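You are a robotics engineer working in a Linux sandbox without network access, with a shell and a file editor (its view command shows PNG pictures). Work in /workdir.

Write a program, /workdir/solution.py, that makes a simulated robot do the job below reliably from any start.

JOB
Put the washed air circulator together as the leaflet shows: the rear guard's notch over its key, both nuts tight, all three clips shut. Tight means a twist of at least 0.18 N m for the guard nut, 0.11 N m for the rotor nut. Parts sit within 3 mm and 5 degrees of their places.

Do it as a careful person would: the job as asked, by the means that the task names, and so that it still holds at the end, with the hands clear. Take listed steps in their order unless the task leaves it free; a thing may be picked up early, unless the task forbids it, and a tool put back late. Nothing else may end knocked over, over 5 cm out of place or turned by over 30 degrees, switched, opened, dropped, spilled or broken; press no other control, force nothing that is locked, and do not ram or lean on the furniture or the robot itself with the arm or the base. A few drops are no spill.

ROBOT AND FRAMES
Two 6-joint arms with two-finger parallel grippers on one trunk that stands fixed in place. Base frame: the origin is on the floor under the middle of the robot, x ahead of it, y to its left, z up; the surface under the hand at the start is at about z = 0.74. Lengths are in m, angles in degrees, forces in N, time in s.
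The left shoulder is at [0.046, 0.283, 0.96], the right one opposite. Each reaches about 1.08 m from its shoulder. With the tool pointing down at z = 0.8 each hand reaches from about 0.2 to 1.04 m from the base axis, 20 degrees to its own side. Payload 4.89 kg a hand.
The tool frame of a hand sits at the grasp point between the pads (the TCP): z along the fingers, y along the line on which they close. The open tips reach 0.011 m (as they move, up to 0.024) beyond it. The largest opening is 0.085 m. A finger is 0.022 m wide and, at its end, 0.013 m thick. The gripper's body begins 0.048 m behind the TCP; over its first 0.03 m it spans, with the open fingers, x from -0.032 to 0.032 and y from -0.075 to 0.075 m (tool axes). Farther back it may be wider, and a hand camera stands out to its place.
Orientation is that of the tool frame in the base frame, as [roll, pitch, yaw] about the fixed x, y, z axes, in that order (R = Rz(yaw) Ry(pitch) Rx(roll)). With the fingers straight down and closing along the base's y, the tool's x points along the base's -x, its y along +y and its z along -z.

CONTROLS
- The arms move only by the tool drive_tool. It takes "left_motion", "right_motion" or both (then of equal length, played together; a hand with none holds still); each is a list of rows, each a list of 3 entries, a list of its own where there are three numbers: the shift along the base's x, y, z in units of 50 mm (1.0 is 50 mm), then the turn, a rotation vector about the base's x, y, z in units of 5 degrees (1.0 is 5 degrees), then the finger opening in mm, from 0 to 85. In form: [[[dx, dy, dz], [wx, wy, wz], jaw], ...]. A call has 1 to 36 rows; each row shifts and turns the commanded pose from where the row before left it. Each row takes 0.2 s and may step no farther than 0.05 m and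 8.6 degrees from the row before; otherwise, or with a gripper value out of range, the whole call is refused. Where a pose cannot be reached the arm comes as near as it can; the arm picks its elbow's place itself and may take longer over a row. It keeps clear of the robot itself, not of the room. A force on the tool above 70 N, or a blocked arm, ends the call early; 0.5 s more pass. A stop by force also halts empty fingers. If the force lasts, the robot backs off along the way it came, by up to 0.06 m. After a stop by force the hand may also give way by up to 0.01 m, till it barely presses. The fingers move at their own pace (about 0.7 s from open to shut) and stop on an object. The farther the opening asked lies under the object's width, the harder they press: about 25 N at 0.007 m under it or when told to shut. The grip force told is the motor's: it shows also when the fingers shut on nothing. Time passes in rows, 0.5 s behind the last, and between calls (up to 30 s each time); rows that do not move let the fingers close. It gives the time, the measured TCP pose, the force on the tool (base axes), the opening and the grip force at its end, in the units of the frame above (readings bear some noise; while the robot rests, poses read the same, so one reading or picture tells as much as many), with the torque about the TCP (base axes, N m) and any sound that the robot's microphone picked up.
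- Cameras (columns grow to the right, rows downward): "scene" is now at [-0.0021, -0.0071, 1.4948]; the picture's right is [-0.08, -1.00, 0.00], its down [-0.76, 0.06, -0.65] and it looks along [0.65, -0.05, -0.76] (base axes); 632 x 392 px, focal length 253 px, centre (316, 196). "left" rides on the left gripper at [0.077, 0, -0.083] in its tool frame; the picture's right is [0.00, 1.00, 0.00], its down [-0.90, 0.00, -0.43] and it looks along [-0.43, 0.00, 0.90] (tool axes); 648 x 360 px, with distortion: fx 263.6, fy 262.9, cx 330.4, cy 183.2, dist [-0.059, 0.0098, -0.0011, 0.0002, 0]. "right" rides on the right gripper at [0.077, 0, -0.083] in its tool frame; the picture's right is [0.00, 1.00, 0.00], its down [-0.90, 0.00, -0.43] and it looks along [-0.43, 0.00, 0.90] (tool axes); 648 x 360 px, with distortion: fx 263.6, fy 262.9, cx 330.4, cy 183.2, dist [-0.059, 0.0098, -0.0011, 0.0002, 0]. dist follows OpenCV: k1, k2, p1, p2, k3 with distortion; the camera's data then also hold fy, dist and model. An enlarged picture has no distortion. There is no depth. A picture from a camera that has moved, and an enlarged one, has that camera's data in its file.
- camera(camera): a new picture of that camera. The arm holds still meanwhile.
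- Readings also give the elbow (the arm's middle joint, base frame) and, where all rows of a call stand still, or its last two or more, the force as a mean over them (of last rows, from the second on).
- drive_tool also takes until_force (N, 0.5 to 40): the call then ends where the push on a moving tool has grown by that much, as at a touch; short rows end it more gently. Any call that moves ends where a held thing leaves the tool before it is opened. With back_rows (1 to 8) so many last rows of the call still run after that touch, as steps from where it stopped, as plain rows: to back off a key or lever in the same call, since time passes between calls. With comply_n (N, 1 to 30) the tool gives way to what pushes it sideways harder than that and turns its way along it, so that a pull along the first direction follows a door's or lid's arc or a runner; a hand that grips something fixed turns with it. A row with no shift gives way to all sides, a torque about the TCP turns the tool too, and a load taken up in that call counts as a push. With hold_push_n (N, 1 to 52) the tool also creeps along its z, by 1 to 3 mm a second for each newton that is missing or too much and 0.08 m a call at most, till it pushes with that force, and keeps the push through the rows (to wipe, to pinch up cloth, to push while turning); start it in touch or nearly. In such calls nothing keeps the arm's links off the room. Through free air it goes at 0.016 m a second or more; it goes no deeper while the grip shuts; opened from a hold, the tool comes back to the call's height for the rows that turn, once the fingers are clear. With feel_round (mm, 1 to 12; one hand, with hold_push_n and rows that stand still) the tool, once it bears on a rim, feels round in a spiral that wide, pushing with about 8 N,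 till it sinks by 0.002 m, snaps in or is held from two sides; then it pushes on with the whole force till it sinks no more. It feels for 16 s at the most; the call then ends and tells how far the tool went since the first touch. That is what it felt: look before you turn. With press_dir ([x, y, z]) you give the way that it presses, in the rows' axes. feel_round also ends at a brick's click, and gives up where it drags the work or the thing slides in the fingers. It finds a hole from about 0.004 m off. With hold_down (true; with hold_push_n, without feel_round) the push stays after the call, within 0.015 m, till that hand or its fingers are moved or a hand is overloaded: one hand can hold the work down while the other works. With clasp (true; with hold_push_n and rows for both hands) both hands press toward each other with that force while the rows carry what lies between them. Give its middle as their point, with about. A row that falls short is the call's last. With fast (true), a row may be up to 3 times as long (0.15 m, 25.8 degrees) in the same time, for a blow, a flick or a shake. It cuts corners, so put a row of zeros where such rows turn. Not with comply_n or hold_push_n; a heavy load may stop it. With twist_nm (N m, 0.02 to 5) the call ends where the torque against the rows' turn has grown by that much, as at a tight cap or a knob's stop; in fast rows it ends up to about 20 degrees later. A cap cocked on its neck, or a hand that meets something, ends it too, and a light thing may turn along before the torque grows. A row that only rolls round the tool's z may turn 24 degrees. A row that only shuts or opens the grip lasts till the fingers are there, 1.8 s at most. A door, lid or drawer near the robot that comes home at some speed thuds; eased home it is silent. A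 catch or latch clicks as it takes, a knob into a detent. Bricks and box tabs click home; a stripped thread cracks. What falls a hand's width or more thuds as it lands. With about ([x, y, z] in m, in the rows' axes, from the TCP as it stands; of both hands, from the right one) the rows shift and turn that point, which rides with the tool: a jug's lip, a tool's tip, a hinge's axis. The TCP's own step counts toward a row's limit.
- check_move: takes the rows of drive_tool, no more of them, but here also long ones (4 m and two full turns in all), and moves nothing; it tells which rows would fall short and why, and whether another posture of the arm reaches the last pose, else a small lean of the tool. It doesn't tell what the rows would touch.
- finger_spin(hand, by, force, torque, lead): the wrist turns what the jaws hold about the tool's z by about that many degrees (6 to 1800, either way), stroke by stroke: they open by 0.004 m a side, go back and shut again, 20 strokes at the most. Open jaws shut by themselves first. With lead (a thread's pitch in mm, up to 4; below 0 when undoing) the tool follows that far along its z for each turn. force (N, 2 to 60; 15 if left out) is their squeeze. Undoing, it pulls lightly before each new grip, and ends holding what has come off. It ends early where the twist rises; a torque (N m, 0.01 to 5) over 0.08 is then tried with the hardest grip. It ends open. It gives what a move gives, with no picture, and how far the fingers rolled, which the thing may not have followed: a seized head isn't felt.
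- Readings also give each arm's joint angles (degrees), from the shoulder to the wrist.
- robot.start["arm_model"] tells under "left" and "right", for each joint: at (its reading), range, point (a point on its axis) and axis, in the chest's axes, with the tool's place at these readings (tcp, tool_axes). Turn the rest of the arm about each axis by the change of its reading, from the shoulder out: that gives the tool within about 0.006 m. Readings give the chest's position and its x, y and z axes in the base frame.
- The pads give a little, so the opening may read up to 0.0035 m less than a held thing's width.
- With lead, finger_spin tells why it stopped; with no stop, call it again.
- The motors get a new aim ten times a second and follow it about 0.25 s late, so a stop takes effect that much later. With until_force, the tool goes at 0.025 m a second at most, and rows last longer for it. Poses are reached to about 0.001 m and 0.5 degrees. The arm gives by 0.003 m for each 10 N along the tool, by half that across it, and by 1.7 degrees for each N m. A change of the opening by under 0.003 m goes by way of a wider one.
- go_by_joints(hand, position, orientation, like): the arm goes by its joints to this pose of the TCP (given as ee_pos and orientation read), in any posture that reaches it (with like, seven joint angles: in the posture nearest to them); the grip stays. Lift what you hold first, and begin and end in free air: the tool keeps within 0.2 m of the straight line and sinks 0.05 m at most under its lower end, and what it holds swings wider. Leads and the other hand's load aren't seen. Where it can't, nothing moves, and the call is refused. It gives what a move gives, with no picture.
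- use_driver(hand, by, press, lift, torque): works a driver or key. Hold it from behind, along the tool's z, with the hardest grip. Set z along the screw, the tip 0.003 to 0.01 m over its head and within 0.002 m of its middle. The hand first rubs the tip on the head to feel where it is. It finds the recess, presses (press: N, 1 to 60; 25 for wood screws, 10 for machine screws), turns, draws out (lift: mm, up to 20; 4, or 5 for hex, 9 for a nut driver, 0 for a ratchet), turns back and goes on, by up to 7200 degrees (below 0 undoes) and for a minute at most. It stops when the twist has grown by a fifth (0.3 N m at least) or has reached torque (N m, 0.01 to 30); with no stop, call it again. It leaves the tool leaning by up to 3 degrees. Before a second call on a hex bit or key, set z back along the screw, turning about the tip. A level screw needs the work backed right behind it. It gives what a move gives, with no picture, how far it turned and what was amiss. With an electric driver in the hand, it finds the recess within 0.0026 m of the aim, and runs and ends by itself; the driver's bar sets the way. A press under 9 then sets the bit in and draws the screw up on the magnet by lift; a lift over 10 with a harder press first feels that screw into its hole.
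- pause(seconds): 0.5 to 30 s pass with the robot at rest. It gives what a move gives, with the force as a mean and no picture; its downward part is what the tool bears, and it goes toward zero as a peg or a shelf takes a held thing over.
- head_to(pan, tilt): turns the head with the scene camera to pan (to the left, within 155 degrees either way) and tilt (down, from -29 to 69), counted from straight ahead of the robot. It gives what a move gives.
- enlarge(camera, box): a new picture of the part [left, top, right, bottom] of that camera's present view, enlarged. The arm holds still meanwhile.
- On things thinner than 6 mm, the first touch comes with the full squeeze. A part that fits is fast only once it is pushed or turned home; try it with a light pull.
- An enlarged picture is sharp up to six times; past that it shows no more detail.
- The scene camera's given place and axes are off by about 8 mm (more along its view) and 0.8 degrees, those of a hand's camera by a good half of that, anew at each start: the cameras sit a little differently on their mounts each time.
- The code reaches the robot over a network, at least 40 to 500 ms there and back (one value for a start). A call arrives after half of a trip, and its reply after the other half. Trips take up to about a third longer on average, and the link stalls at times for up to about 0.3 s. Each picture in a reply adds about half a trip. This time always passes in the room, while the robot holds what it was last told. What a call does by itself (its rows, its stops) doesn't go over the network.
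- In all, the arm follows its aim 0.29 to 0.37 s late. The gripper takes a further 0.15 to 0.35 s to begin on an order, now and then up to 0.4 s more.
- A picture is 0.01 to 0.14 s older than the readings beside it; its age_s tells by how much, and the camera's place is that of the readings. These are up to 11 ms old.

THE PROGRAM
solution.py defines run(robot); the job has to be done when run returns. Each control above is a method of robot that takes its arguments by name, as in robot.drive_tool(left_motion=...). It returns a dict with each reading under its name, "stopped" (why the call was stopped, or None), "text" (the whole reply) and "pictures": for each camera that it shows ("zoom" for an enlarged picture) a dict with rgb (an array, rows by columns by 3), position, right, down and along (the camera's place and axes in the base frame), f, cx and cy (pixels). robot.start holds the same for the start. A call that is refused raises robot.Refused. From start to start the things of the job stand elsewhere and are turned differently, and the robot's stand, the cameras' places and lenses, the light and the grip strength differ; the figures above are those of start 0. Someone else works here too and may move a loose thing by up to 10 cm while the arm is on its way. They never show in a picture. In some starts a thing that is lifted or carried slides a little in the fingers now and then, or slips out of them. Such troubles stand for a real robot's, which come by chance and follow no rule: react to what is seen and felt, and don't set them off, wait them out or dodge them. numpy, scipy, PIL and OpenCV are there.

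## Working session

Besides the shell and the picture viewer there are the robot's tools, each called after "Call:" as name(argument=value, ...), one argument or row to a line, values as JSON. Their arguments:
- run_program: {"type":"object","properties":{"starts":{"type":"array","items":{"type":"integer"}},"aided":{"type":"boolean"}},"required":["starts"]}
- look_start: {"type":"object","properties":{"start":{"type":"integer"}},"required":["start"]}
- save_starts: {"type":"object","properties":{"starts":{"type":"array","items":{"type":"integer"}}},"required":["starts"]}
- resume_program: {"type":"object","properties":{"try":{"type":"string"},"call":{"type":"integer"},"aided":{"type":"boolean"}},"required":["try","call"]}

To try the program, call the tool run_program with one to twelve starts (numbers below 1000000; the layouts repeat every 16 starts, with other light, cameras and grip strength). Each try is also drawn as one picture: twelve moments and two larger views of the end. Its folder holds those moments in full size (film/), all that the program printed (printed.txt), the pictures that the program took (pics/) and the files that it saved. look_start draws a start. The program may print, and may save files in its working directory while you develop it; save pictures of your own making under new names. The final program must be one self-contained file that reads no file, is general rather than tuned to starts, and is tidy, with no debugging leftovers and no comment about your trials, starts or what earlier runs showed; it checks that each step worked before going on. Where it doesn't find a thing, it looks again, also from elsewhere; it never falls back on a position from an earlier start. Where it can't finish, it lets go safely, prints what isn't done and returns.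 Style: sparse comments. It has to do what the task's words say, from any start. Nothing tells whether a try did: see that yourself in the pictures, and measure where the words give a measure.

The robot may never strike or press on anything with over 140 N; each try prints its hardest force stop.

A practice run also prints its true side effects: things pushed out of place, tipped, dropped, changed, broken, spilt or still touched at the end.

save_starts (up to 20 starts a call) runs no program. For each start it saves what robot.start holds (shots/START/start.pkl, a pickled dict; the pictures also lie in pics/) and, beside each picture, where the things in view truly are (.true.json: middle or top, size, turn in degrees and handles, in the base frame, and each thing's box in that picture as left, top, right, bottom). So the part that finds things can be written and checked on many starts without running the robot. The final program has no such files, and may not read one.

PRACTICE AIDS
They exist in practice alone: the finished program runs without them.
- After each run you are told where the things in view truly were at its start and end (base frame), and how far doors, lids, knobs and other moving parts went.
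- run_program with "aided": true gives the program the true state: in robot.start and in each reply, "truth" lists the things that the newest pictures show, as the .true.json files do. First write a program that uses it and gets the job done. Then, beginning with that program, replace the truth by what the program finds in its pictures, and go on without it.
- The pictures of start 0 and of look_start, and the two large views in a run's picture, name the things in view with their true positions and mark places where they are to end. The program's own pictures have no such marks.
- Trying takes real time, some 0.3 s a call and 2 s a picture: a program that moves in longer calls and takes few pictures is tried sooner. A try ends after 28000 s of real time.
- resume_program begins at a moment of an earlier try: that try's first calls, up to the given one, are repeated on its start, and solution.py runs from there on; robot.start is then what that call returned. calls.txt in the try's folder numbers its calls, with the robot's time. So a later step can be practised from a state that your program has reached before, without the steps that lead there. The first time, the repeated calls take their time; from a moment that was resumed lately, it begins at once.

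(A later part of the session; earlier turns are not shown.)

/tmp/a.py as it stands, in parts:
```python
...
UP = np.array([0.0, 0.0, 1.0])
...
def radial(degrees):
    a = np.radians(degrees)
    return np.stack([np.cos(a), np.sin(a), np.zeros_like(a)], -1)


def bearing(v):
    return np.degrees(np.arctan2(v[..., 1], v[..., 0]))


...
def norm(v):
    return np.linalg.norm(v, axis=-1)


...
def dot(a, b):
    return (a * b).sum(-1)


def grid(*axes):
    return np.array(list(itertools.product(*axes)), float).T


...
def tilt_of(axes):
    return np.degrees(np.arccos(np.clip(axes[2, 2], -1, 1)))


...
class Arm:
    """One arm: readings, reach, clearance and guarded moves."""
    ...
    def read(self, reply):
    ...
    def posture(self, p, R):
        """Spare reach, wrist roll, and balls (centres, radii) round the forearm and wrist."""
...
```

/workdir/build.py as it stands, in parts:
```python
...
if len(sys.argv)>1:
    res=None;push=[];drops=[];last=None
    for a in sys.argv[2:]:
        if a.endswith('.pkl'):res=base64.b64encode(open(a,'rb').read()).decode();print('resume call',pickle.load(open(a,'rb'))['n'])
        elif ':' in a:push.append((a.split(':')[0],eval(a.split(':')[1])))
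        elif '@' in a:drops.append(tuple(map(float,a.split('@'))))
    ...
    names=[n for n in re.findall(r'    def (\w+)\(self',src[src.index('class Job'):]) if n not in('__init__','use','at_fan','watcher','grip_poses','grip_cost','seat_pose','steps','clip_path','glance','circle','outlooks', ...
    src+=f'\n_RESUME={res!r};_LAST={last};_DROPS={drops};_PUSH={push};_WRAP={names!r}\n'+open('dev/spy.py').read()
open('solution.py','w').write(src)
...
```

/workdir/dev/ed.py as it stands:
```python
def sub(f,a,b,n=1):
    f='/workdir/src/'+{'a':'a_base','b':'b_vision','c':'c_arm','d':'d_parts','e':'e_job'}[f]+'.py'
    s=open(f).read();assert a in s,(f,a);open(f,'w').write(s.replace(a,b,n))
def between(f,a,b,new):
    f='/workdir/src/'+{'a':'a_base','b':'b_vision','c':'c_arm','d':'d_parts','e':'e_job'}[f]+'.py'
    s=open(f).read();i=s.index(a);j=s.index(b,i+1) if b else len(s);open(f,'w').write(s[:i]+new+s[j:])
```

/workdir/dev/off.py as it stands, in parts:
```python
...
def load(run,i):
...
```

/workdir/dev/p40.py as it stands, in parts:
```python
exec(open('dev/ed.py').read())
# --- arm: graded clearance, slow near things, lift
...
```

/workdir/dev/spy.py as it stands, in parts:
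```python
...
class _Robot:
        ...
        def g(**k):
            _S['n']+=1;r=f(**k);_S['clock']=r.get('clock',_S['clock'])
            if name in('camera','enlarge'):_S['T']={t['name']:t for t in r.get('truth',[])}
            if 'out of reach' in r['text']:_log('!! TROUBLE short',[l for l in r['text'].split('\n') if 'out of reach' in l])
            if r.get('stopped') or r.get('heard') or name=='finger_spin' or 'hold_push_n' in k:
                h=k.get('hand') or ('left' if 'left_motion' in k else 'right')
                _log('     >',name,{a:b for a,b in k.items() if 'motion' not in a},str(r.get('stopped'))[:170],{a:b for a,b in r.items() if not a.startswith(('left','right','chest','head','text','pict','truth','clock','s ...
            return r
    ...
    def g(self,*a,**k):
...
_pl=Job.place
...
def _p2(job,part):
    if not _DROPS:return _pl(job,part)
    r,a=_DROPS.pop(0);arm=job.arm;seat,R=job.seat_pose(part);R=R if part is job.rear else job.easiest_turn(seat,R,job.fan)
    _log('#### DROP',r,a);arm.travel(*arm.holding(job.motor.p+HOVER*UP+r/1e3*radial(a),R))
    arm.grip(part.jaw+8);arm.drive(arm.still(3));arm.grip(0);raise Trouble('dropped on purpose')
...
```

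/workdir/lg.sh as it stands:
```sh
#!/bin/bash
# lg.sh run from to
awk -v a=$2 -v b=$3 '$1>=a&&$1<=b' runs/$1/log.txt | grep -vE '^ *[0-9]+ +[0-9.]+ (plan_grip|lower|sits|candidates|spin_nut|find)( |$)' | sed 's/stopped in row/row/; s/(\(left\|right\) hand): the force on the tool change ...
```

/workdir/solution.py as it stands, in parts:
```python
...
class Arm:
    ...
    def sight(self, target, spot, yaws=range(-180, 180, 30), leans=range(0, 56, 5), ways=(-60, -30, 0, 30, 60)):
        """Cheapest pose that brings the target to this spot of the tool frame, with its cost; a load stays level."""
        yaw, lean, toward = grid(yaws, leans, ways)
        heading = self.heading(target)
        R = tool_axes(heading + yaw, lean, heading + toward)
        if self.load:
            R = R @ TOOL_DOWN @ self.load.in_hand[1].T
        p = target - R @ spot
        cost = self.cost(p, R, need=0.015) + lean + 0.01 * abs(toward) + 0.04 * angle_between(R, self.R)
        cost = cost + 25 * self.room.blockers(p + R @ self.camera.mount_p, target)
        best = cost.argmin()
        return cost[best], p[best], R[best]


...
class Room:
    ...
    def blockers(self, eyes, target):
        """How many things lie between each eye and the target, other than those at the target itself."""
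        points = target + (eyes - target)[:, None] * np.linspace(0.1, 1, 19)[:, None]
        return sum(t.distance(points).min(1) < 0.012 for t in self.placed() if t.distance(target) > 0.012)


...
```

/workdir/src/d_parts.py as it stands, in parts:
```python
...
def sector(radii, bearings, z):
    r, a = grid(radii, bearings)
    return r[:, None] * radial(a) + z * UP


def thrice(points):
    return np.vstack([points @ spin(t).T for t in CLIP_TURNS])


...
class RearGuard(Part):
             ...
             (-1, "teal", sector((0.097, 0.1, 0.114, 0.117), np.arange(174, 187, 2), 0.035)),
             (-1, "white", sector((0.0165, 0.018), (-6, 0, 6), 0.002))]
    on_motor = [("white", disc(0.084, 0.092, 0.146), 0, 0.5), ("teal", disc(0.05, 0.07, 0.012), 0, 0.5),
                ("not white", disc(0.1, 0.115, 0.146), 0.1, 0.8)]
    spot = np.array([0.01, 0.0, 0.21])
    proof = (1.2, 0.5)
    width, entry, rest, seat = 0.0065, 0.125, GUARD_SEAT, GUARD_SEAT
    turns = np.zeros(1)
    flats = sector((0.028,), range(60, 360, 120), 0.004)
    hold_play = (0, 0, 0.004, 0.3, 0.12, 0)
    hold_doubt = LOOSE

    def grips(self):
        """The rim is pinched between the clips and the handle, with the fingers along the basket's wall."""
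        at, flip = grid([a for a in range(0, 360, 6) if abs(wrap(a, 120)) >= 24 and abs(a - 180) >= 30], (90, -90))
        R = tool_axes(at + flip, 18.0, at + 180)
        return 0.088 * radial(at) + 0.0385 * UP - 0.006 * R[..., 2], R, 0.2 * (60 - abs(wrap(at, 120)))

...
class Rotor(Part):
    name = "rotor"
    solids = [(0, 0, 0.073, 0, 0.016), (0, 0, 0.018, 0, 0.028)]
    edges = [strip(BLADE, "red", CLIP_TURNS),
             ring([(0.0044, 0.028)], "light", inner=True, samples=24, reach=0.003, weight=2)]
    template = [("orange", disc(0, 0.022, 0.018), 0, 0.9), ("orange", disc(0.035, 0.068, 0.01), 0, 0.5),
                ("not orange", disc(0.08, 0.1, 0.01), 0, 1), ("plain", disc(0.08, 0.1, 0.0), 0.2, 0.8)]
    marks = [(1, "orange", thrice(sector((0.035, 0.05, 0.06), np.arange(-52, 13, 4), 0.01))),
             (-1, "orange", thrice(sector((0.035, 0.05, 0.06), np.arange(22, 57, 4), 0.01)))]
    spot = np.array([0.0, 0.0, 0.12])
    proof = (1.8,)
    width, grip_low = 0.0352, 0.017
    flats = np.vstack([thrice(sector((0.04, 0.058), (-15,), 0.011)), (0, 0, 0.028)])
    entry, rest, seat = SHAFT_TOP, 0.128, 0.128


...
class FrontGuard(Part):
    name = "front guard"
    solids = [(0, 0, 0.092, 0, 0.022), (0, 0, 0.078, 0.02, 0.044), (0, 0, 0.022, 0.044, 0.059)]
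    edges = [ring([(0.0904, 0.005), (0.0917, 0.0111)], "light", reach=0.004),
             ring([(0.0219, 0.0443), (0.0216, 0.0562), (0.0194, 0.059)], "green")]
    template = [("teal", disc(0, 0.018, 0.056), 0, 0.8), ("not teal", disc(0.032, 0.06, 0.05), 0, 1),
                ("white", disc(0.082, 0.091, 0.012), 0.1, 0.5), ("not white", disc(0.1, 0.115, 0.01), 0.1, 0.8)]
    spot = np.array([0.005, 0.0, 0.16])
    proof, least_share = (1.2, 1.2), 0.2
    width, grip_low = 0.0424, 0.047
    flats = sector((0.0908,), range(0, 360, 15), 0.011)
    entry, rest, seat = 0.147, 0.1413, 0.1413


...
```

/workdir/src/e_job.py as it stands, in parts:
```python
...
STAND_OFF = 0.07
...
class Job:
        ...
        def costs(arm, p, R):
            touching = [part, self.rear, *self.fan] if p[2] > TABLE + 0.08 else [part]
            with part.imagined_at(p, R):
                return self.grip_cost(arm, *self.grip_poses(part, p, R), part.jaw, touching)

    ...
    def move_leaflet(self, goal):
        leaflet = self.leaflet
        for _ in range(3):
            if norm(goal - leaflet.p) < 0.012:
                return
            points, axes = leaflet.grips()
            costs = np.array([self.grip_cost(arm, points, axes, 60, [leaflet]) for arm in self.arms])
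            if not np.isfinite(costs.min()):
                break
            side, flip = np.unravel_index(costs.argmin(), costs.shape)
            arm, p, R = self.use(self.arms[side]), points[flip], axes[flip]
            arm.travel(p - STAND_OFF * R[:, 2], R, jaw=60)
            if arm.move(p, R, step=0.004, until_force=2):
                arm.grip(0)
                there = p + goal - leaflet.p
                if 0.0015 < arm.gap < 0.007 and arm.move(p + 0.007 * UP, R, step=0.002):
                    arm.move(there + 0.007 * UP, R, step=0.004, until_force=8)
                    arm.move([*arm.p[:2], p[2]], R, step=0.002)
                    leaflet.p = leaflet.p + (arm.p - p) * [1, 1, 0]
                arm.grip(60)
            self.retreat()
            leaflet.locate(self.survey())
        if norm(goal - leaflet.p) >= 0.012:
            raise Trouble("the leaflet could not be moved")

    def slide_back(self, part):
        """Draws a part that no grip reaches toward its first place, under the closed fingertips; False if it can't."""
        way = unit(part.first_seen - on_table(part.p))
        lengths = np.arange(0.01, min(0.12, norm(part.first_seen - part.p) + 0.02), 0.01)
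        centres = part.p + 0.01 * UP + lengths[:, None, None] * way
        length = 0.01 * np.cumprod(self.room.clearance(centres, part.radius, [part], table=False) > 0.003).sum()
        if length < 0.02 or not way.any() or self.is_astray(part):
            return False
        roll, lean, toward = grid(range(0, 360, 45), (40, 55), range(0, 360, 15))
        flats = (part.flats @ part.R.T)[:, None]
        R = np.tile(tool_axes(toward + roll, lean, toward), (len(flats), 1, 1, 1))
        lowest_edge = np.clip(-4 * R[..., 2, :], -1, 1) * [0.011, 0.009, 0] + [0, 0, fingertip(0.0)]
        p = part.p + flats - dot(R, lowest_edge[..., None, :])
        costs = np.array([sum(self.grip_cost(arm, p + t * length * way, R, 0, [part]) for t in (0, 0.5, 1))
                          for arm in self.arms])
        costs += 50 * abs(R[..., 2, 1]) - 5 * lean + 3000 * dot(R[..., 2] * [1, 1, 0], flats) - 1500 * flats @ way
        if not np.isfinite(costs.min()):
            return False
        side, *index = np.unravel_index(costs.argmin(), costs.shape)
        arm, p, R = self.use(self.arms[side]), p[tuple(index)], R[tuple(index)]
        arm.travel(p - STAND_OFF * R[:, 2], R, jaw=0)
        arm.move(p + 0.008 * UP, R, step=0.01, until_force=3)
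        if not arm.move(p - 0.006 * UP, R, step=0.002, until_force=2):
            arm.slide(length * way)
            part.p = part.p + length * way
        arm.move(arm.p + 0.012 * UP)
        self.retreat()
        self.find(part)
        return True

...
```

```bash
cd /workdir && sed -n 131,141p runs/052_start118/calls.txt; ls runs/052_start118/film; cat > dev/t41.py <<'E'
exec(open('dev/off.py').read())
import shutil;os.makedirs('runs/tmp',exist_ok=True);shutil.copy('/tmp/s2.pkl','runs/tmp/state4.pkl')
job=load('tmp',4);part=job.front
class Stop(Exception):pass
def tr(a,p,R,**k):
    q=p+STAND_OFF*R[:,2];print(a.name,q*1e3,'lean',tilt_of(-R),'toward',bearing(R[:,2]),'y up',R[2,1],'x up',R[2,0],'spare',a.posture(q,R)[0],'rel',(q+.0237*R[:,2]-part.p)*1e3,bearing(q+.0237*R[:,2]-part.p));raise Stop
Arm.travel=tr;Job.use=lambda s,a:a
for p in([1.1772,-.124],[1.15,-.12],[1.112,-.079],[1.16,-.2],[1.14,-.05]):
    part.p=np.array([*p,.74]);t=time.time()
    try:print(job.slide_back(part))
    except Stop:print(time.time()-t)
E
python3 dev/t41.py
```

```text
131 311.5 s drive_tool
132 311.9 s camera
133 318.0 s drive_tool
134 325.5 s drive_tool
135 329.1 s drive_tool
136 331.9 s drive_tool
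137 333.0 s drive_tool
138 334.9 s drive_tool
139 337.2 s drive_tool
140 337.6 s enlarge
141 346.3 s drive_tool
00_156s.png
01_174s.png
02_196s.png
03_219s.png
04_245s.png
05_278s.png
06_329s.png
07_367s.png
08_415s.png
09_464s.png
10_520s.png
11_549s.png
right [1078.1 -154.1  773.6] lean 54.99999999999999 toward 30.00000000000001 y up 5.2562427059223986e-17 x up 0.8191520442889919 spare 0.016468642339760087 rel [-82.2 -20.3  20. ] -166.1044351170631
1.4362499713897705
right [1062.1 -174.7  773.6] lean 55.00000000000001 toward 45.00000000000001 y up -1.0265586465852068e-16 x up 0.8191520442889918 spare 0.021581230991096323 rel [-74.2 -40.9  20. ] -151.10443779852238
1.943734884262085
right [1038.5 -152.5  773.6] lean 55.00000000000001 toward 45.00000000000001 y up -1.0265586465852068e-16 x up 0.8191520442889918 spare 0.04087253081282538 rel [-59.7 -59.7  20. ] -135.00001362432843
2.5559842586517334
right [1060.9 -230.1  773.6] lean 54.99999999999999 toward 30.00000000000001 y up 5.2562427059223986e-17 x up 0.8191520442889919 spare 0.047240355454206906 rel [-82.2 -20.3  20. ] -166.1044351170631
1.529998540878296
right [1050.  -102.   773.6] lean 54.99999999999999 toward 30.00000000000001 y up 5.2562427059223986e-17 x up 0.8191520442889919 spare 0.030770790066389497 rel [-73.2 -42.2  20. ] -150.0000117917917
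1.8157782554626465
```

```bash
cd /workdir && python3 - <<'E'
exec(open('dev/ed.py').read())
sub('d','sector((0.0908,), range(0, 360, 15), 0.011)','sector((0.0912,), range(0, 360, 15), 0.011)')
sub('d','''    flats = sector((0.028,), range(60, 360, 120), 0.004)
''','''    flats = np.array([[0.028, 0.0, 0.004]])
''')
sub('d','thrice(sector((0.04, 0.058), (-15,), 0.011)), (0, 0, 0.028)]','thrice(sector((0.055,), (-30, -15, 0), 0.008)), (0, 0, 0.028)]')
sub('e','grid(range(0, 360, 45), (40, 55), range(0, 360, 15))','grid(range(0, 360, 45), (40, 55), part.yaw + np.arange(0, 360, 15))')
between('e','''        costs += 50 * abs(R''','''        if not np.isfinite(costs.min()):
            return False
        side, *index''','''        askance = norm(flats[..., :2]) + dot(flats, radial(toward))
        costs += 50 * abs(R[..., 2, 1]) - 5 * lean + 1e5 * askance * (part is self.front) - 1500 * flats @ way
''')
sub('e','p - 0.006 * UP, R, step=0.002, until_force=2','p - 0.007 * UP, R, step=0.002, until_force=2')
E
python3 dev/t41.py; python3 build.py spy /tmp/s2.pkl 5
```

```text
right [1086.9 -176.2  773.6] lean 54.99999999999999 toward 30.00000000000001 y up 5.2562427059223986e-17 x up 0.8191520442889919 spare 0.012470842388334624 rel [-73.5 -42.4  20. ] -150.00001173622923
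1.3401439189910889
right [1059.7 -172.2  773.6] lean 54.99999999999999 toward 30.00000000000001 y up 5.2562427059223986e-17 x up 0.8191520442889919 spare 0.0384433981357678 rel [-73.5 -42.4  20. ] -150.00001173622923
1.851231336593628
right [1038.2 -152.8  773.6] lean 55.00000000000001 toward 45.00000000000001 y up -1.0265586465852068e-16 x up 0.8191520442889918 spare 0.041208769560348246 rel [-60. -60.  20.] -135.0000135601312
2.613922595977783
right [1069.7 -252.2  773.6] lean 54.99999999999999 toward 30.00000000000001 y up 5.2562427059223986e-17 x up 0.8191520442889919 spare 0.04139630313885556 rel [-73.5 -42.4  20. ] -150.00001173622923
1.3793020248413086
right [1049.7 -102.2  773.6] lean 54.99999999999999 toward 30.00000000000001 y up 5.2562427059223986e-17 x up 0.8191520442889919 spare 0.031160567397221395 rel [-73.5 -42.4  20. ] -150.0000117362292
1.6853561401367188
resume call 118
```

Call:
resume_program(
  try="051_start118",
  call=118,
  aided=true,
)

```text
start 118: the program ran to its end; ended at 559 s after 113 calls; force stops 0; side effects: none; picture: runs/054_start118/film.png
truly, at the start (base frame, m): circulator motor middle [0.798, -0.046, 0.824], turned -18.0 degrees; rear wire guard middle [0.55, -0.11, 0.761], turned 99.0 degrees; rotor middle [1.079, 0.137, 0.754], turned -105.0 degrees; front wire guard middle [1.028, -0.118, 0.769], turned -174.0 degrees; guard nut middle [0.665, 0.109, 0.748], turned -53.0 degrees; rotor nut middle [0.814, 0.129, 0.751], turned -154.0 degrees; leaflet middle [0.759, 0.288, 0.873], turned -1.0 degrees; left guard clip middle [0.52, -0.208, 0.777], turned to -0.0 degrees (shut 90.0, open 0.0); right guard clip middle [0.492, -0.024, 0.777], turned to -0.0 degrees (shut 90.0, open 0.0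); lower guard clip middle [0.666, -0.092, 0.777], turned to -0.0 degrees (shut 90.0, open 0.0)
truly, at the end (base frame, m): circulator motor middle [0.798, -0.046, 0.824], turned -18.0 degrees; rear wire guard middle [0.55, -0.11, 0.761], turned 99.0 degrees; rotor middle [1.079, 0.137, 0.754], turned -105.0 degrees; front wire guard middle [1.203, -0.116, 0.769], turned -177.0 degrees; guard nut middle [0.665, 0.109, 0.748], turned -53.0 degrees; rotor nut middle [0.814, 0.129, 0.751], turned -154.0 degrees
truly, parts that move: left guard clip turns from 90 (shut) to 0 (open) degrees: -0 at the start, -0 to -0 on the way, -0 at the end; right guard clip turns from 90 (shut) to 0 (open) degrees: -0 at the start, -0 to -0 on the way, -0 at the end; lower guard clip turns from 90 (shut) to 0 (open) degrees: -0 at the start, -0 to -0 on the way, -0 at the end
Looking again, because the front guard is out of reach.
Looking again, because the front guard is out of reach.
Looking again, because the front guard is out of reach.
Stopped, because the front guard is out of reach. Not done: front guard within reach.
```

```bash
cd /workdir && ./lg.sh 054_start118 50 260 200 | grep -vE "survey|leaflet|plan" | grep -vE "rotor|grip" | head -30
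```

```text
 118 0.0 ===== 4 front guard within reach
 119 288.8 bring_near front guard
 119 288.8 free_place front guard
 132 311.5 -> place [320. 120. 740.]
 132 311.5 slide_back front guard
 140 338.9 gauge front guard FAIL [8 5] p [1177.2 -124. 0. ] moved [0. 0. 0.] tilt 0.0 | err [-25.8 -8. 0.5] tt 0
 142 341.5 gauge front guard FAIL [15 4] p [1177.2 -124. 0. ] moved [0. 0. 0.] tilt 0.0 | err [-25.8 -8. 0.5] tt 0
 144 344.1 -> [1204. -114. 0.]
 146 347.3 gauge front guard ok [ 79 100] p [1203.5 -115. 0. ] moved [-0.5 -1. 0. ] tilt 0.0 | err [0.5 1. 0.5] tt 0
 146 347.3 -> slide_back True
 146 347.3 slide_back front guard
 146 347.3 -> slide_back False
 146 347.3 slide_back front guard
 146 347.3 -> slide_back False
 146 347.3 !! TROUBLE the front guard is out of reach
 146 347.3 recover front guard
 146 347.3 empty_hand
 146 347.3 find_fan
 148 356.7 gauge motor ok [98 90 80] p [798.4 -45.7 0. ] moved [ 0.2 -0. -0. ] tilt 0.0 | err [0.4 0.3 0.5] tt 0 dyaw 0.3
 148 356.7 calibrate right
 158 382.1 -> fix [-0.2 -0.8 2.4 -4. 0.6 3.6] | err [0.3 0.2 0.5] tt 0 dyaw 0.2
 158 382.1 -> find_fan True
 160 387.8 gauge front guard ok [77 98] p [1203.3 -115.1 0. ] moved [-0.2 -0.1 0. ] tilt 0.0 | err [0.3 0.9 0.5] tt 0
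 160 387.8 bring_near front guard
 160 387.8 free_place front guard
 173 413.6 -> place [320. 120. 740.]
 173 413.6 slide_back front guard
 173 413.6 -> slide_back False
 173 413.6 slide_back front guard
 173 413.6 -> slide_back False
```

```bash
cd /workdir && python3 build.py spy /tmp/s.pkl 5
```

```text
resume call 61
```

Call:
resume_program(
  try="048_start118",
  call=61,
  aided=true,
)

```text
start 118: the program ran to its end; ended at 262 s after 39 calls; force stops 0; side effects: none; picture: runs/055_start118/film.png
truly, at the start (base frame, m): circulator motor middle [0.798, -0.046, 0.824], turned -18.0 degrees; rear wire guard middle [0.55, -0.11, 0.761], turned 99.0 degrees; rotor middle [1.079, 0.137, 0.754], turned -105.0 degrees; front wire guard middle [1.028, -0.118, 0.769], turned -174.0 degrees; guard nut middle [0.665, 0.109, 0.748], turned -53.0 degrees; rotor nut middle [0.814, 0.129, 0.751], turned -154.0 degrees; leaflet middle [0.759, 0.288, 0.873], turned -1.0 degrees; left guard clip middle [0.52, -0.208, 0.777], turned to -0.0 degrees (shut 90.0, open 0.0); right guard clip middle [0.492, -0.024, 0.777], turned to -0.0 degrees (shut 90.0, open 0.0); lower guard clip middle [0.666, -0.092, 0.777], turned to -0.0 degrees (shut 90.0, open 0.0)
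truly, at the end (base frame, m): circulator motor middle [0.798, -0.046, 0.824], turned -18.0 degrees; rear wire guard middle [0.55, -0.11, 0.761], turned 99.0 degrees; rotor middle [1.079, 0.137, 0.754], turned -105.0 degrees; front wire guard middle [0.319, 0.12, 0.769], turned -109.0 degrees; guard nut middle [0.665, 0.109, 0.748], turned -53.0 degrees; rotor nut middle [0.814, 0.129, 0.751], turned -154.0 degrees
truly, parts that move: left guard clip turns from 90 (shut) to 0 (open) degrees: -0 at the start, -0 to -0 on the way, -0 at the end; right guard clip turns from 90 (shut) to 0 (open) degrees: -0 at the start, -0 to -0 on the way, -0 at the end; lower guard clip turns from 90 (shut) to 0 (open) degrees: -0 at the start, -0 to -0 on the way, -0 at the end
The air circulator is assembled.
```

```bash
cd /workdir && ./lg.sh 055_start118 50 260 200 | grep -vE "survey|leaflet|plan" | grep -vE "rotor|grip" | head -24
```

```text
 61 0.0 ===== 4 front guard within reach
 62 158.0 bring_near front guard
 62 158.0 free_place front guard
 75 180.3 -> place [320. 120. 740.]
 75 180.3 slide_back front guard
 79 200.4 > drive_tool {'until_force': 2} row 7 FORCE's line, as far along as the tool got {} z 0.7736 gap 0.0 F [0.0, -0.5, 1.3]
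 80 207.3 > drive_tool {'hold_push_n': 4, 'press_dir': [0, 0, -1]} None {} z 0.7736 gap 0.0 F [1.0, 0.8, 2.9]
 84 213.6 gauge front guard ok [100 83] p [1013.4 -126.1 0. ] moved [ 1.8 -1.5 0. ] tilt 0.0 | err [0.4 0.9 0.5] tt 0
 84 213.6 -> slide_back True
 86 220.9 gauge front guard ok [74 95] p [1012.1 -126.6 0. ] moved [-1.2 -0.5 -0. ] tilt 0.0 | err [-0.9 0.4 0.5] tt 0
 91 230.4 gauge front guard HELD ok [55 53] p [1013.4 -126.5 28.6] moved [ 0.3 0.3 -0.9] tilt 0.9 | err [-0.1 0.6 -0.9] tt 0
 91 230.4 set_down
 94 245.9 gauge front guard HELD ok [48 65] p [320.3 120.4 29.9] moved [ 0.6 0.4 -0.2] tilt 0.2 | err [ 0.4 0.3 -0.6] tt 1
 95 250.2 > drive_tool {'until_force': 3} row 11 FORCE's line, as far along as the tool got {} z 0.8112 gap 0.0423 F [-0.1, -0.2, 0.2]
 99 256.9 gauge front guard ok [100 83] p [319.2 120.1 -0. ] moved [-0.8 0.1 -0. ] tilt 0.0 | err [0.2 0.1 0.5] tt 0
 99 256.9 stand_clear
 99 256.9 empty_hand
 100 262.1 END
```

```bash
cd /workdir && python3 - <<'E'
import re,glob
n=0
for f in sorted(glob.glob('runs/02[4-9]*/log.txt')+glob.glob('runs/03[0-9]*/log.txt')+glob.glob('runs/044*/log.txt')):
    L=open(f).read().split('\n');step=''
    if 'finding' not in L[0] and 'bearings' not in L[0]:continue
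    n+=1
    for i,l in enumerate(L):
        if '=====' in l:step=l.split('=====')[1][:22]
        if 'TROUBLE' in l and ('left the' in l or 'did not lift' in l):
            held=[x for x in L[:i] if 'HELD' in x][-1]
            nm=re.search(r'gauge ([a-z ]+) HELD',held)[1]
            nxt=[x for x in L[i:] if re.search(f'(gauge|seek) {nm} +(ok|. True)',x)]
            z=re.search(r' z ([\d.]+)',L[i-1])
            print(f[5:-8],step,'| row',re.search(r'row (\d+)',l)[1] if 'row' in l else '-','z',z and z[1],'from',re.search(r' p (\[[^\]]*\])',held)[1].replace('  ',' '),'to',nxt and re.findall(r'\[[^\]]*\]',nxt[0])[1].replace('  ',' '))
print(n)
E
```

```text
027_start50  11 front guard on | row - z 0.8411 from [776.5 53.3 196.9] to []
028_start52  8 rotor on | row 8 z 0.8675 from [947.4 -97.  30.3] to [921.8 -80.4  0. ]
028_start61  5 rear guard on | row 10 z 0.96 from [ 431.8 -182.4  29.9] to [ 477.1 -167.6  -0. ]
028_start61  6 guard nut on | row 8 z 0.8735 from [560.2 12.1 29. ] to [578.7  6.7  0. ]
035_start74  2 rotor within reach | row 15 z 0.8373 from [963.3 -24.8 31.4] to [400.4 77.5  0. ]
036_start81  11 front guard on | row - z 0.8416 from [746.4 140.1 197.1] to []
036_start85  11 front guard on | row 36 z 1.1575 from [1010.3 -249.4  30.9] to [532.5 -80.4  0. ]
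036_start87  8 rotor on | row 16 z 1.0061 from [ 941.8 -176.6  30.5] to [841.6 -77.4  0. ]
036_start87  11 front guard on | row - z 0.8403 from [ 722.7 -187.3  28.4] to [ 723.5 -188.2  -0. ]
039_start89  9 rotor nut on | row - z None from [758.5 176.3 197. ] to []
039_start90  8 rotor on | row 11 z 0.9127 from [400.5 81.  29. ] to [401.  79.4 -0. ]
039_start94  2 rotor within reach | row 17 z 0.8787 from [996.9  6.4 29.8] to [881.6 17.  0. ]
039_start95  11 front guard on | row 11 z 1.0139 from [ 726. -173.  30.2] to []
044_start115  6 guard nut on | row 18 z 0.9453 from [1000.1 227.9  28.7] to [864.3 177.1 -0. ]
044_start117  5 rear guard on | row 14 z 1.0241 from [ 517.3 -179.7  29.4] to [ 647.7 -243.2  6.2]
044_start117  8 rotor on | row 10 z 0.9363 from [949.8 -56.3 29.6] to [951.5 -57.3 -0. ]
43
```

```bash
cd /workdir && python3 - <<'E'
exec(open('dev/ed.py').read())
sub('c','''        cost = cost + 25 * self.room.blockers(p + R @ self.camera.mount_p, target)
''','''        cost = cost + 25 * self.room.blockers(p + R @ self.camera.mount_p, target)
        if self.load:
            cost = cost + 100 * norm((p + R @ self.load.in_hand[0] - self.load.p)[:, :2])
''')
s=open('/workdir/dev/spy.py').read()
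s=s.replace("    if not _DROPS:return _pl(job,part)\n","""    if _RAND and part.name not in _S and part.name[:_RAND[1]] in _RAND[0]:
        _S[part.name]=1;g=np.random.default_rng(int(part.p[0]*1e6));_DROPS.append((int(g.uniform(10,60+part.radius*800)),int(g.uniform(0,360))))
    if not _DROPS:return _pl(job,part)
""")
open('/workdir/dev/spy.py','w').write(s)
b=open('/workdir/build.py').read().replace("res=None;","res=None;rand=None;").replace("        elif ':' in a","        elif a.startswith('rand='):rand=(a[5:].replace('_',' ').split(','),99)\n        elif ':' in a").replace("_DROPS={drops};","_DROPS={drops};_RAND={rand};");open('/workdir/build.py','w').write(b)
E
python3 build.py spy rand=rear_guard,guard_nut,rotor,rotor_nut,front_guard; tail -c 100 solution.py; grep -n "_RAND=" solution.py | cut -c1-200
```

```text
    except Exception:
        _log(_tb.format_exc());print(_tb.format_exc()[-600:])
    _log('END')
1817:_RESUME=None;_LAST=None;_DROPS=[];_RAND=(['rear guard', 'guard nut', 'rotor', 'rotor nut', 'front guard'], 99);_PUSH=[];_WRAP=['survey', 'candidates', 'stray_places', 'get_bearings', 'find_motor'
```

Call:
run_program(
  starts=[129,130,131,135,137,139],
  aided=true,
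)

```text
start 129: the program ran to its end; ended at 198 s after 86 calls; force stops 0; side effects: none; picture: runs/056_start129/film.png
truly, at the start (base frame, m): circulator motor middle [0.746, 0.141, 0.824], turned 127.0 degrees; rear wire guard middle [0.898, 0.36, 0.761], turned -93.0 degrees; rotor middle [0.929, -0.164, 0.754], turned -90.0 degrees; front wire guard middle [0.73, -0.098, 0.769], turned -17.0 degrees; guard nut middle [0.914, 0.08, 0.748], turned 2.0 degrees; rotor nut middle [0.926, -0.061, 0.751], turned -78.0 degrees; lower guard clip middle [0.781, 0.366, 0.777], turned to -0.0 degrees (shut 90.0, open 0.0)
truly, at the end (base frame, m): circulator motor middle [0.746, 0.141, 0.824], turned 127.0 degrees; rear wire guard middle [0.897, 0.092, 0.762], turned -153.0 degrees; rotor middle [0.929, -0.164, 0.754], turned -90.0 degrees; front wire guard middle [0.73, -0.098, 0.769], turned -17.0 degrees; guard nut middle [1.015, 0.09, 0.748], turned -74.0 degrees; rotor nut middle [0.926, -0.061, 0.751], turned -78.0 degrees
truly, parts that move: lower guard clip turns from 90 (shut) to 0 (open) degrees: -0 at the start, -0 to -0 on the way, -0 at the end; right guard clip turns from 90 (shut) to 0 (open) degrees: -0 at the start, -0 to -0 on the way, -0 at the end; left guard clip turns from 90 (shut) to 0 (open) degrees: -0 at the start, -0 to -0 on the way, -0 at the end
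Looking again, because dropped on purpose.
Looking again, because the motor cannot be seen from enough sides.
Looking again, because the motor cannot be seen from enough sides.
Looking again, because the motor cannot be seen from enough sides.
Looking again, because the motor cannot be seen from enough sides.
Looking again, because the motor cannot be seen from enough sides.
Looking again, because the motor cannot be seen from enough sides.
Looking again, because the motor cannot be seen from enough sides.
Stopped, because the motor cannot be seen from enough sides. Not done: rear guard on, guard nut on, guard nut tight, rotor on, rotor nut on, rotor nut tight, front guard on, clips shut.

start 130: the program ran to its end; ended at 167 s after 85 calls; force stops 0; side effects: none; picture: runs/056_start130/film.png
truly, at the start (base frame, m): circulator motor middle [0.781, 0.055, 0.824], turned -20.0 degrees; rear wire guard middle [0.767, 0.403, 0.761], turned -7.0 degrees; rotor middle [0.974, -0.214, 0.754], turned -163.0 degrees; front wire guard middle [0.757, -0.236, 0.769], turned 92.0 degrees; guard nut middle [0.957, 0.166, 0.748], turned 4.0 degrees; rotor nut middle [0.905, -0.085, 0.751], turned 135.0 degrees; lower guard clip middle [0.753, 0.287, 0.777], turned to -0.0 degrees (shut 90.0, open 0.0); left guard clip middle [0.679, 0.458, 0.777], turned to -0.0 degrees (shut 90.0, open 0.0); right guard clip middle [0.864, 0.437, 0.777], turned to -0.0 degrees (shut 90.0, open 0.0)
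truly, at the end (base frame, m): circulator motor middle [0.781, 0.055, 0.824], turned -20.0 degrees; rear wire guard middle [0.826, -0.068, 0.767], turned -80.0 degrees; rotor middle [0.974, -0.214, 0.754], turned -163.0 degrees; front wire guard middle [0.757, -0.236, 0.769], turned 92.0 degrees; guard nut middle [0.957, 0.166, 0.748], turned 4.0 degrees; rotor nut middle [0.918, -0.089, 0.751], turned 136.0 degrees
truly, parts that move: lower guard clip turns from 90 (shut) to 0 (open) degrees: -0 at the start, -0 to -0 on the way, -0 at the end; left guard clip turns from 90 (shut) to 0 (open) degrees: -0 at the start, -0 to 12.8 on the way, 12.8 at the end; right guard clip turns from 90 (shut) to 0 (open) degrees: -0 at the start, -0 to -0 on the way, -0 at the end
Looking again, because dropped on purpose.
Looking again, because the motor cannot be seen from enough sides.
Looking again, because the motor cannot be seen from enough sides.
Looking again, because the motor cannot be seen from enough sides.
Looking again, because the motor cannot be seen from enough sides.
Looking again, because the motor cannot be seen from enough sides.
Looking again, because the motor cannot be seen from enough sides.
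Looking again, because the motor cannot be seen from enough sides.
Stopped, because the motor cannot be seen from enough sides. Not done: rear guard on, guard nut on, guard nut tight, rotor on, rotor nut on, rotor nut tight, front guard on, clips shut.

start 131: the program ran to its end; ended at 176 s after 85 calls; force stops 0; side effects: deskfan rear on the floor; picture: runs/056_start131/film.png
truly, at the start (base frame, m): circulator motor middle [0.687, 0.079, 0.824], turned 90.0 degrees; rear wire guard middle [0.757, 0.38, 0.761], turned 93.0 degrees; rotor middle [0.981, -0.214, 0.754], turned 169.0 degrees; front wire guard middle [0.711, -0.22, 0.769], turned -151.0 degrees; guard nut middle [0.998, 0.23, 0.748], turned -65.0 degrees; rotor nut middle [0.878, 0.025, 0.751], turned 46.0 degrees; left guard clip middle [0.718, 0.285, 0.777], turned to -0.0 degrees (shut 90.0, open 0.0); right guard clip middle [0.707, 0.471, 0.777], turned to -0.0 degrees (shut 90.0, open 0.0)
truly, at the end (base frame, m): circulator motor middle [0.687, 0.079, 0.824], turned 90.0 degrees; rear wire guard middle [0.489, 0.081, 0.021], turned -114.0 degrees; rotor middle [0.981, -0.214, 0.754], turned 169.0 degrees; front wire guard middle [0.711, -0.22, 0.769], turned -151.0 degrees; guard nut middle [0.998, 0.23, 0.748], turned -65.0 degrees; rotor nut middle [0.878, 0.025, 0.751], turned 46.0 degrees
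truly, parts that move: left guard clip turns from 90 (shut) to 0 (open) degrees: -0 at the start, -0 to -0 on the way, -0 at the end; right guard clip turns from 90 (shut) to 0 (open) degrees: -0 at the start, -0 to -0 on the way, -0 at the end; lower guard clip turns from 90 (shut) to 0 (open) degrees: -0 at the start, -0 to -0 on the way, -0 at the end
Looking again, because dropped on purpose.
Looking again, because the motor cannot be seen from enough sides.
Looking again, because the motor cannot be seen from enough sides.
Looking again, because the motor cannot be seen from enough sides.
Looking again, because the motor cannot be seen from enough sides.
Looking again, because the motor cannot be seen from enough sides.
Looking again, because the motor cannot be seen from enough sides.
Looking again, because the motor cannot be seen from enough sides.
Stopped, because the motor cannot be seen from enough sides. Not done: rear guard on, guard nut on, guard nut tight, rotor on, rotor nut on, rotor nut tight, front guard on, clips shut.

start 135: the program ran to its end; ended at 396 s after 142 calls; force stops 0; side effects: none; picture: runs/056_start135/film.png
truly, at the start (base frame, m): circulator motor middle [0.763, 0.126, 0.824], turned 26.0 degrees; rear wire guard middle [0.811, 0.419, 0.761], turned -135.0 degrees; rotor middle [0.945, -0.172, 0.754], turned 10.0 degrees; front wire guard middle [0.724, -0.188, 0.769], turned -29.0 degrees; guard nut middle [0.927, 0.154, 0.748], turned -119.0 degrees; rotor nut middle [0.979, 0.08, 0.751], turned -121.0 degrees; right guard clip middle [0.777, 0.321, 0.777], turned to -0.0 degrees (shut 90.0, open 0.0); lower guard clip middle [0.728, 0.501, 0.777], turned to -0.0 degrees (shut 90.0,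 open 0.0); left guard clip middle [0.908, 0.453, 0.777], turned to -0.0 degrees (shut 90.0, open 0.0)
truly, at the end (base frame, m): circulator motor middle [0.763, 0.126, 0.824], turned 26.0 degrees; rear wire guard middle [0.708, 0.01, 0.768], turned 18.0 degrees; rotor middle [0.945, -0.172, 0.754], turned 10.0 degrees; front wire guard middle [0.724, -0.19, 0.769], turned -29.0 degrees; guard nut middle [0.927, 0.154, 0.748], turned -119.0 degrees; rotor nut middle [0.979, 0.08, 0.751], turned -121.0 degrees
truly, parts that move: right guard clip turns from 90 (shut) to 0 (open) degrees: -0 at the start, -0 to 73.6 on the way, 73.6 at the end; lower guard clip turns from 90 (shut) to 0 (open) degrees: -0 at the start, -0 to 10.6 on the way, 10.6 at the end; left guard clip turns from 90 (shut) to 0 (open) degrees: -0 at the start, -0 to -0 on the way, -0 at the end
Looking again, because dropped on purpose.
Looking again, because the motor is not where it was.
Looking again, because the motor is not where it was.
Looking again, because the motor is not where it was.
Looking again, because the motor is not where it was.
Looking again, because the motor is not where it was.
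Looking again, because the motor is not where it was.
Looking again, because the motor is not where it was.
Stopped, because the motor is not where it was. Not done: rear guard on, guard nut on, guard nut tight, rotor on, rotor nut on, rotor nut tight, front guard on, clips shut.

start 137: the program ran to its end; ended at 395 s after 139 calls; force stops 0; side effects: none; picture: runs/056_start137/film.png
truly, at the start (base frame, m): circulator motor middle [0.761, 0.176, 0.824], turned 119.0 degrees; rear wire guard middle [0.764, 0.517, 0.761], turned -106.0 degrees; rotor middle [0.957, -0.137, 0.754], turned -164.0 degrees; front wire guard middle [0.739, -0.077, 0.769], turned -101.0 degrees; guard nut middle [0.929, 0.198, 0.748], turned -57.0 degrees; rotor nut middle [0.868, 0.337, 0.751], turned 116.0 degrees; right guard clip middle [0.78, 0.415, 0.777], turned to -0.0 degrees (shut 90.0, open 0.0); lower guard clip middle [0.652, 0.55, 0.777], turned to -0.0 degrees (shut 90.0, open 0.0); left guard clip middle [0.833, 0.594, 0.777], turned to -0.0 degrees (shut 90.0, open 0.0)
truly, at the end (base frame, m): circulator motor middle [0.761, 0.176, 0.824], turned 119.0 degrees; rear wire guard middle [0.767, 0.323, 0.762], turned 125.0 degrees; rotor middle [0.957, -0.137, 0.754], turned -164.0 degrees; front wire guard middle [0.739, -0.077, 0.769], turned -101.0 degrees; guard nut middle [0.929, 0.198, 0.748], turned -57.0 degrees; rotor nut middle [0.897, 0.347, 0.751], turned 102.0 degrees
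truly, parts that move: right guard clip turns from 90 (shut) to 0 (open) degrees: -0 at the start, -0 to -0 on the way, -0 at the end; lower guard clip turns from 90 (shut) to 0 (open) degrees: -0 at the start, -0 to -0 on the way, -0 at the end; left guard clip turns from 90 (shut) to 0 (open) degrees: -0 at the start, -0 to 72.6 on the way, 72.6 at the end
Looking again, because dropped on purpose.
Looking again, because the motor cannot be seen from enough sides.
Looking again, because the motor's key was not found.
Looking again, because the motor's key was not found.
Looking again, because the motor's key was not found.
Looking again, because the motor's key was not found.
Looking again, because the motor's key was not found.
Looking again, because the motor's key was not found.
Stopped, because the motor's key was not found. Not done: rear guard on, guard nut on, guard nut tight, rotor on, rotor nut on, rotor nut tight, front guard on, clips shut.

start 139: the program ran to its end; ended at 2431 s after 625 calls; force stops 0; side effects: none; picture: runs/056_start139/film.png
truly, at the start (base frame, m): circulator motor middle [0.729, 0.132, 0.824], turned 0.0 degrees; rear wire guard middle [0.779, 0.416, 0.761], turned -121.0 degrees; rotor middle [0.98, -0.2, 0.754], turned 94.0 degrees; front wire guard middle [0.731, -0.136, 0.769], turned 19.0 degrees; guard nut middle [0.904, 0.089, 0.748], turned 16.0 degrees; rotor nut middle [0.998, 0.1, 0.751], turned 105.0 degrees; right guard clip middle [0.769, 0.313, 0.777], turned to -0.0 degrees (shut 90.0, open 0.0); lower guard clip middle [0.678, 0.476, 0.777], turned to -0.0 degrees (shut 90.0, open 0.0); left guard clip middle [0.865, 0.473, 0.777], turned to -0.0 degrees (shut 90.0, open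 0.0)
truly, at the end (base frame, m): circulator motor middle [0.729, 0.132, 0.824], turned 0.0 degrees; rear wire guard middle [0.73, 0.141, 0.866], turned 0.0 degrees; rotor middle [0.98, -0.2, 0.754], turned 94.0 degrees; front wire guard middle [0.731, -0.136, 0.769], turned 19.0 degrees; guard nut middle [0.88, 0.107, 0.748], turned -15.0 degrees; rotor nut middle [0.998, 0.1, 0.751], turned 105.0 degrees; left guard clip middle [0.636, 0.185, 0.882], turned to -0.0 degrees (shut 90.0, open 0.0)
truly, parts that move: right guard clip turns from 90 (shut) to 0 (open) degrees: -0 at the start, -0 to -0 on the way, -0 at the end; lower guard clip turns from 90 (shut) to 0 (open) degrees: -0 at the start, -0 to -0 on the way, -0 at the end; left guard clip turns from 90 (shut) to 0 (open) degrees: -0 at the start, -0 to -0 on the way, -0 at the end
Looking again, because the left arm was stopped: stopped in row 8 (left hand): the held thing left the tool; the commanded pose is now the measured one.
Looking again, because the left arm was stopped: stopped in row 20 (left hand): the held thing left the tool; the commanded pose is now the measured one.
Looking again, because the guard nut was not found.
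Looking again, because the guard nut was not found.
Looking again, because the guard nut was not found.
Looking again, because the guard nut was not found.
Looking again, because the guard nut was not found.
Looking again, because the guard nut was not found.
Looking again, because the guard nut was not found.
Stopped, because the guard nut was not found. Not done: guard nut on, guard nut tight, rotor on, rotor nut on, rotor nut tight, front guard on, clips shut.
```

```bash
cd /workdir && ./lg.sh 056_start139 50 200 190 | grep -vE "survey|leaflet|plan|empty_hand" | sed 's/moved \[[^]]*\] //' | sed -n 1,75p
```

```text
 51 143.8 gauge front guard ok [100 94] p [ 731.9 -136.4 -0. ] tilt 0.0 | err [ 0.9 -0.4 0.5] tt 0
 51 143.8 ===== 1 guard nut within reach
 52 145.9 ===== 2 rotor within reach
 52 145.9 ===== 3 rotor nut within reach
 52 145.9 ===== 4 front guard within reach
 53 149.2 ===== 5 rear guard on
 54 151.3 -> sits False
 56 159.0 gauge rear guard ok [ 79 69 100 93 64 92] p [771.4 419.9 -0. ] tilt 0.0 | err [ 0.6 -1. -0. ] tt 0 dyaw -0.2
 59 166.4 grip 0 gap 7.2
 61 168.6 gauge rear guard HELD ok [ 76 60 100 93 50 58] p [772.6 417.7 28.7] tilt 0.2 | err [ 0.7 -1.2 -0.3] tt 0 dyaw -0.1
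 61 168.6 #### DROP 58 233
 62 172.6 > drive_tool {} row 8 (left hand): the held thing left the tool; the commanded pose is now the measured one {} z 0.9222 gap 0.0002 F [0.3, -0.5, -0.1]
 62 172.6 !! TROUBLE the left arm was stopped: row 8 (left hand): the held thing left the tool; the commanded pose is now the measured one
 62 172.6 recover rear guard
 65 178.7 find_fan
 67 182.7 gauge motor ok [95 79 83] p [730. 132. 0.] tilt 0.0 | err [1. 0. 0.5] tt 0 dyaw -0.4
 67 182.7 calibrate left
 77 205.9 -> fix [-1.2 -2.5 4.2 1.4 -1.8 -5. ] | err [ 1.4 -0.2 0.5] tt 0 dyaw -0.3
 77 205.9 -> find_fan True
 79 211.2 gauge rear guard ok [100 93 100 93 100 100] p [773. 426.7 -0. ] tilt 0.0 | err [ 1.1 -0.2 -0. ] tt 0 dyaw 0.4
 79 211.2 -> sits False
 81 216.4 gauge rear guard ok [ 87 70 100 93 71 92] p [772.9 426.6 -0. ] tilt 0.0 | err [ 1.1 -0.2 -0. ] tt 0 dyaw 0.2
 84 224.1 grip 0 gap 7.5
 86 226.4 gauge rear guard HELD ok [77 64 98 89 50 30] p [775.1 427.7 9.3] tilt 8.7 | err [ 1.4 -1.2 -0.7] tt 9 dyaw -0.2
 89 240.8 gauge motor ok [100 79 80] p [730.5 132.1 0. ] tilt 0.0 | err [1.5 0.1 0.5] tt 0 dyaw -0.3
 92 254.8 gauge rear guard HELD ok [ 70 83 100 93 21 35] p [728.5 128.8 190.5] tilt 4.2 | err [ 2.2 -0.2 0.2] tt 4 dyaw -0.8
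 95 262.0 gauge rear guard HELD ok [68 79 97 89 50 0] p [729.9 132.3 132.4] tilt 0.1 | err [ 1.9 -0.2 0.4] tt 0 dyaw -0.1
 97 267.5 feel [ 0. 0.1 -1.1]
 99 271.2 gauge rear guard HELD ok [74 81 88 60 50 0] p [731.5 131.5 105.3] tilt 0.0 | err [2.5 0. 0.2] tt 0 dyaw -0.0
 99 271.2 -> lower True
 102 276.8 gauge rear guard ok [89 88 95 58 50 85] p [731.7 131.7 104.5] tilt 0.1 | err [ 1.7 0.2 -0.5] tt 0 dyaw 0.2
 102 276.8 -> sits True
 102 276.8 ===== 6 guard nut on
 103 279.0 -> sits False
 105 285.9 gauge guard nut ok [70 87 70] p [905.4 89. 0. ] tilt 0.0 | err [ 1.4 -0. -0.5] tt 0
 108 293.9 grip 0 gap 44.6
 110 296.1 gauge guard nut HELD ok [90 97 91] p [905.1 89.5 28.3] tilt 0.2 | err [ 1.1 -0.6 -1.2] tt 0
 110 296.1 #### DROP 58 6
 111 302.1 > drive_tool {} row 20 (left hand): the held thing left the tool; the commanded pose is now the measured one {'heard': 'thud'} z 0.9357 gap 0.0001 F [0.9, 0.5, -1.5]
 111 302.1 !! TROUBLE the left arm was stopped: row 20 (left hand): the held thing left the tool; the commanded pose is now the measured one
 111 302.1 recover guard nut
 114 308.1 find_fan
 116 313.1 gauge rear guard ok [100 73 94 56 100 100] p [730.7 131.3 104.5] tilt 0.0 | err [ 0.6 -0.2 -0.5] tt 0 dyaw 0.4
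 116 313.1 -> find_fan True
 118 316.8 -> [880.2 109.6 0. ] [804. 311.3 0. ] [1061.1 295.7 0. ]
 120 326.3 gauge guard nut FAIL [0 0 0] p [804. 311.3 0. ] tilt 0.0 | err [-76. 204.3 -0.5] tt 0
 122 331.3 gauge guard nut FAIL [0 0 0] p [804. 311.3 0. ] tilt 0.0 | err [-76. 204.3 -0.5] tt 0
 124 338.0 gauge guard nut FAIL [23 25 4] p [1061.1 295.7 0. ] tilt 0.0 | err [181.1 188.7 -0.5] tt 0
 126 341.6 gauge guard nut FAIL [15 22 13] p [1061.1 295.7 0. ] tilt 0.0 | err [181.1 188.7 -0.5] tt 0
 136 374.8 -> [880.6 109.5 0. ] [1097.8 327.5 0. ] [778. 196. 0.]
 138 383.3 gauge guard nut FAIL [ 2 12 2] p [1097.8 327.5 0. ] tilt 0.0 | err [217.8 220.5 -0.5] tt 0
 140 386.6 gauge guard nut FAIL [ 5 11 2] p [1097.8 327.5 0. ] tilt 0.0 | err [217.8 220.5 -0.5] tt 0
 142 395.9 gauge guard nut FAIL [4 6 0] p [778. 196. 0.] tilt 0.0 | err [-102. 89. -0.5] tt 0
 144 401.5 gauge guard nut FAIL [12 13 5] p [778. 196. 0.] tilt 0.0 | err [-102. 89. -0.5] tt 0
 144 401.5 stray_places guard nut
 144 401.5 -> [876.8 108.6 12. ] [730.5 130.5 108. ] [872. 108. 60.]
 144 401.5 inspect_stray guard nut
 155 439.5 seek guard nut 5 False [876.8 108.6 12. ] -> [876.8 108.6 12. ] tilt 0.0 [ 0. 0. 100.] | err [-3.2 1.6 11.5] tt 0
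 155 439.5 -> inspect_stray False
 155 439.5 inspect_stray guard nut
 166 497.0 seek guard nut 5 False [730.5 130.5 108. ] -> [730.5 130.5 108. ] tilt 0.0 [ 0. 0. 100.] | err [-149.5 23.5 107.5] tt 0
 166 497.0 -> inspect_stray False
 166 497.0 inspect_stray guard nut
 177 554.8 seek guard nut 5 False [872. 108. 60.] -> [872. 108. 60.] tilt 0.0 [ 0. 0. 100.] | err [-8. 1. 59.5] tt 0
 177 554.8 -> inspect_stray False
 190 607.1 -> [882.6 110.1 0. ] [705.7 206. 0. ] [1107.4 327.7 0. ]
 193 618.4 gauge guard nut FAIL [23 18 0] p [705.7 206. 0. ] tilt 0.0 | err [-174.3 99. -0.5] tt 0
 195 625.0 gauge guard nut FAIL [ 6 15 4] p [705.7 206. 0. ] tilt 0.0 | err [-174.3 99. -0.5] tt 0
 197 633.2 gauge guard nut FAIL [ 1 13 1] p [1107.4 327.7 0. ] tilt 0.0 | err [227.4 220.7 -0.5] tt 0
 199 637.5 gauge guard nut FAIL [ 2 11 2] p [1107.4 327.7 0. ] tilt 0.0 | err [227.4 220.7 -0.5] tt 0
 199 637.5 stray_places guard nut
 199 637.5 -> [882. 109.1 0. ] [861.7 98.5 36. ] [1292.8 -793.2 36. ]
 199 637.5 inspect_stray guard nut
```

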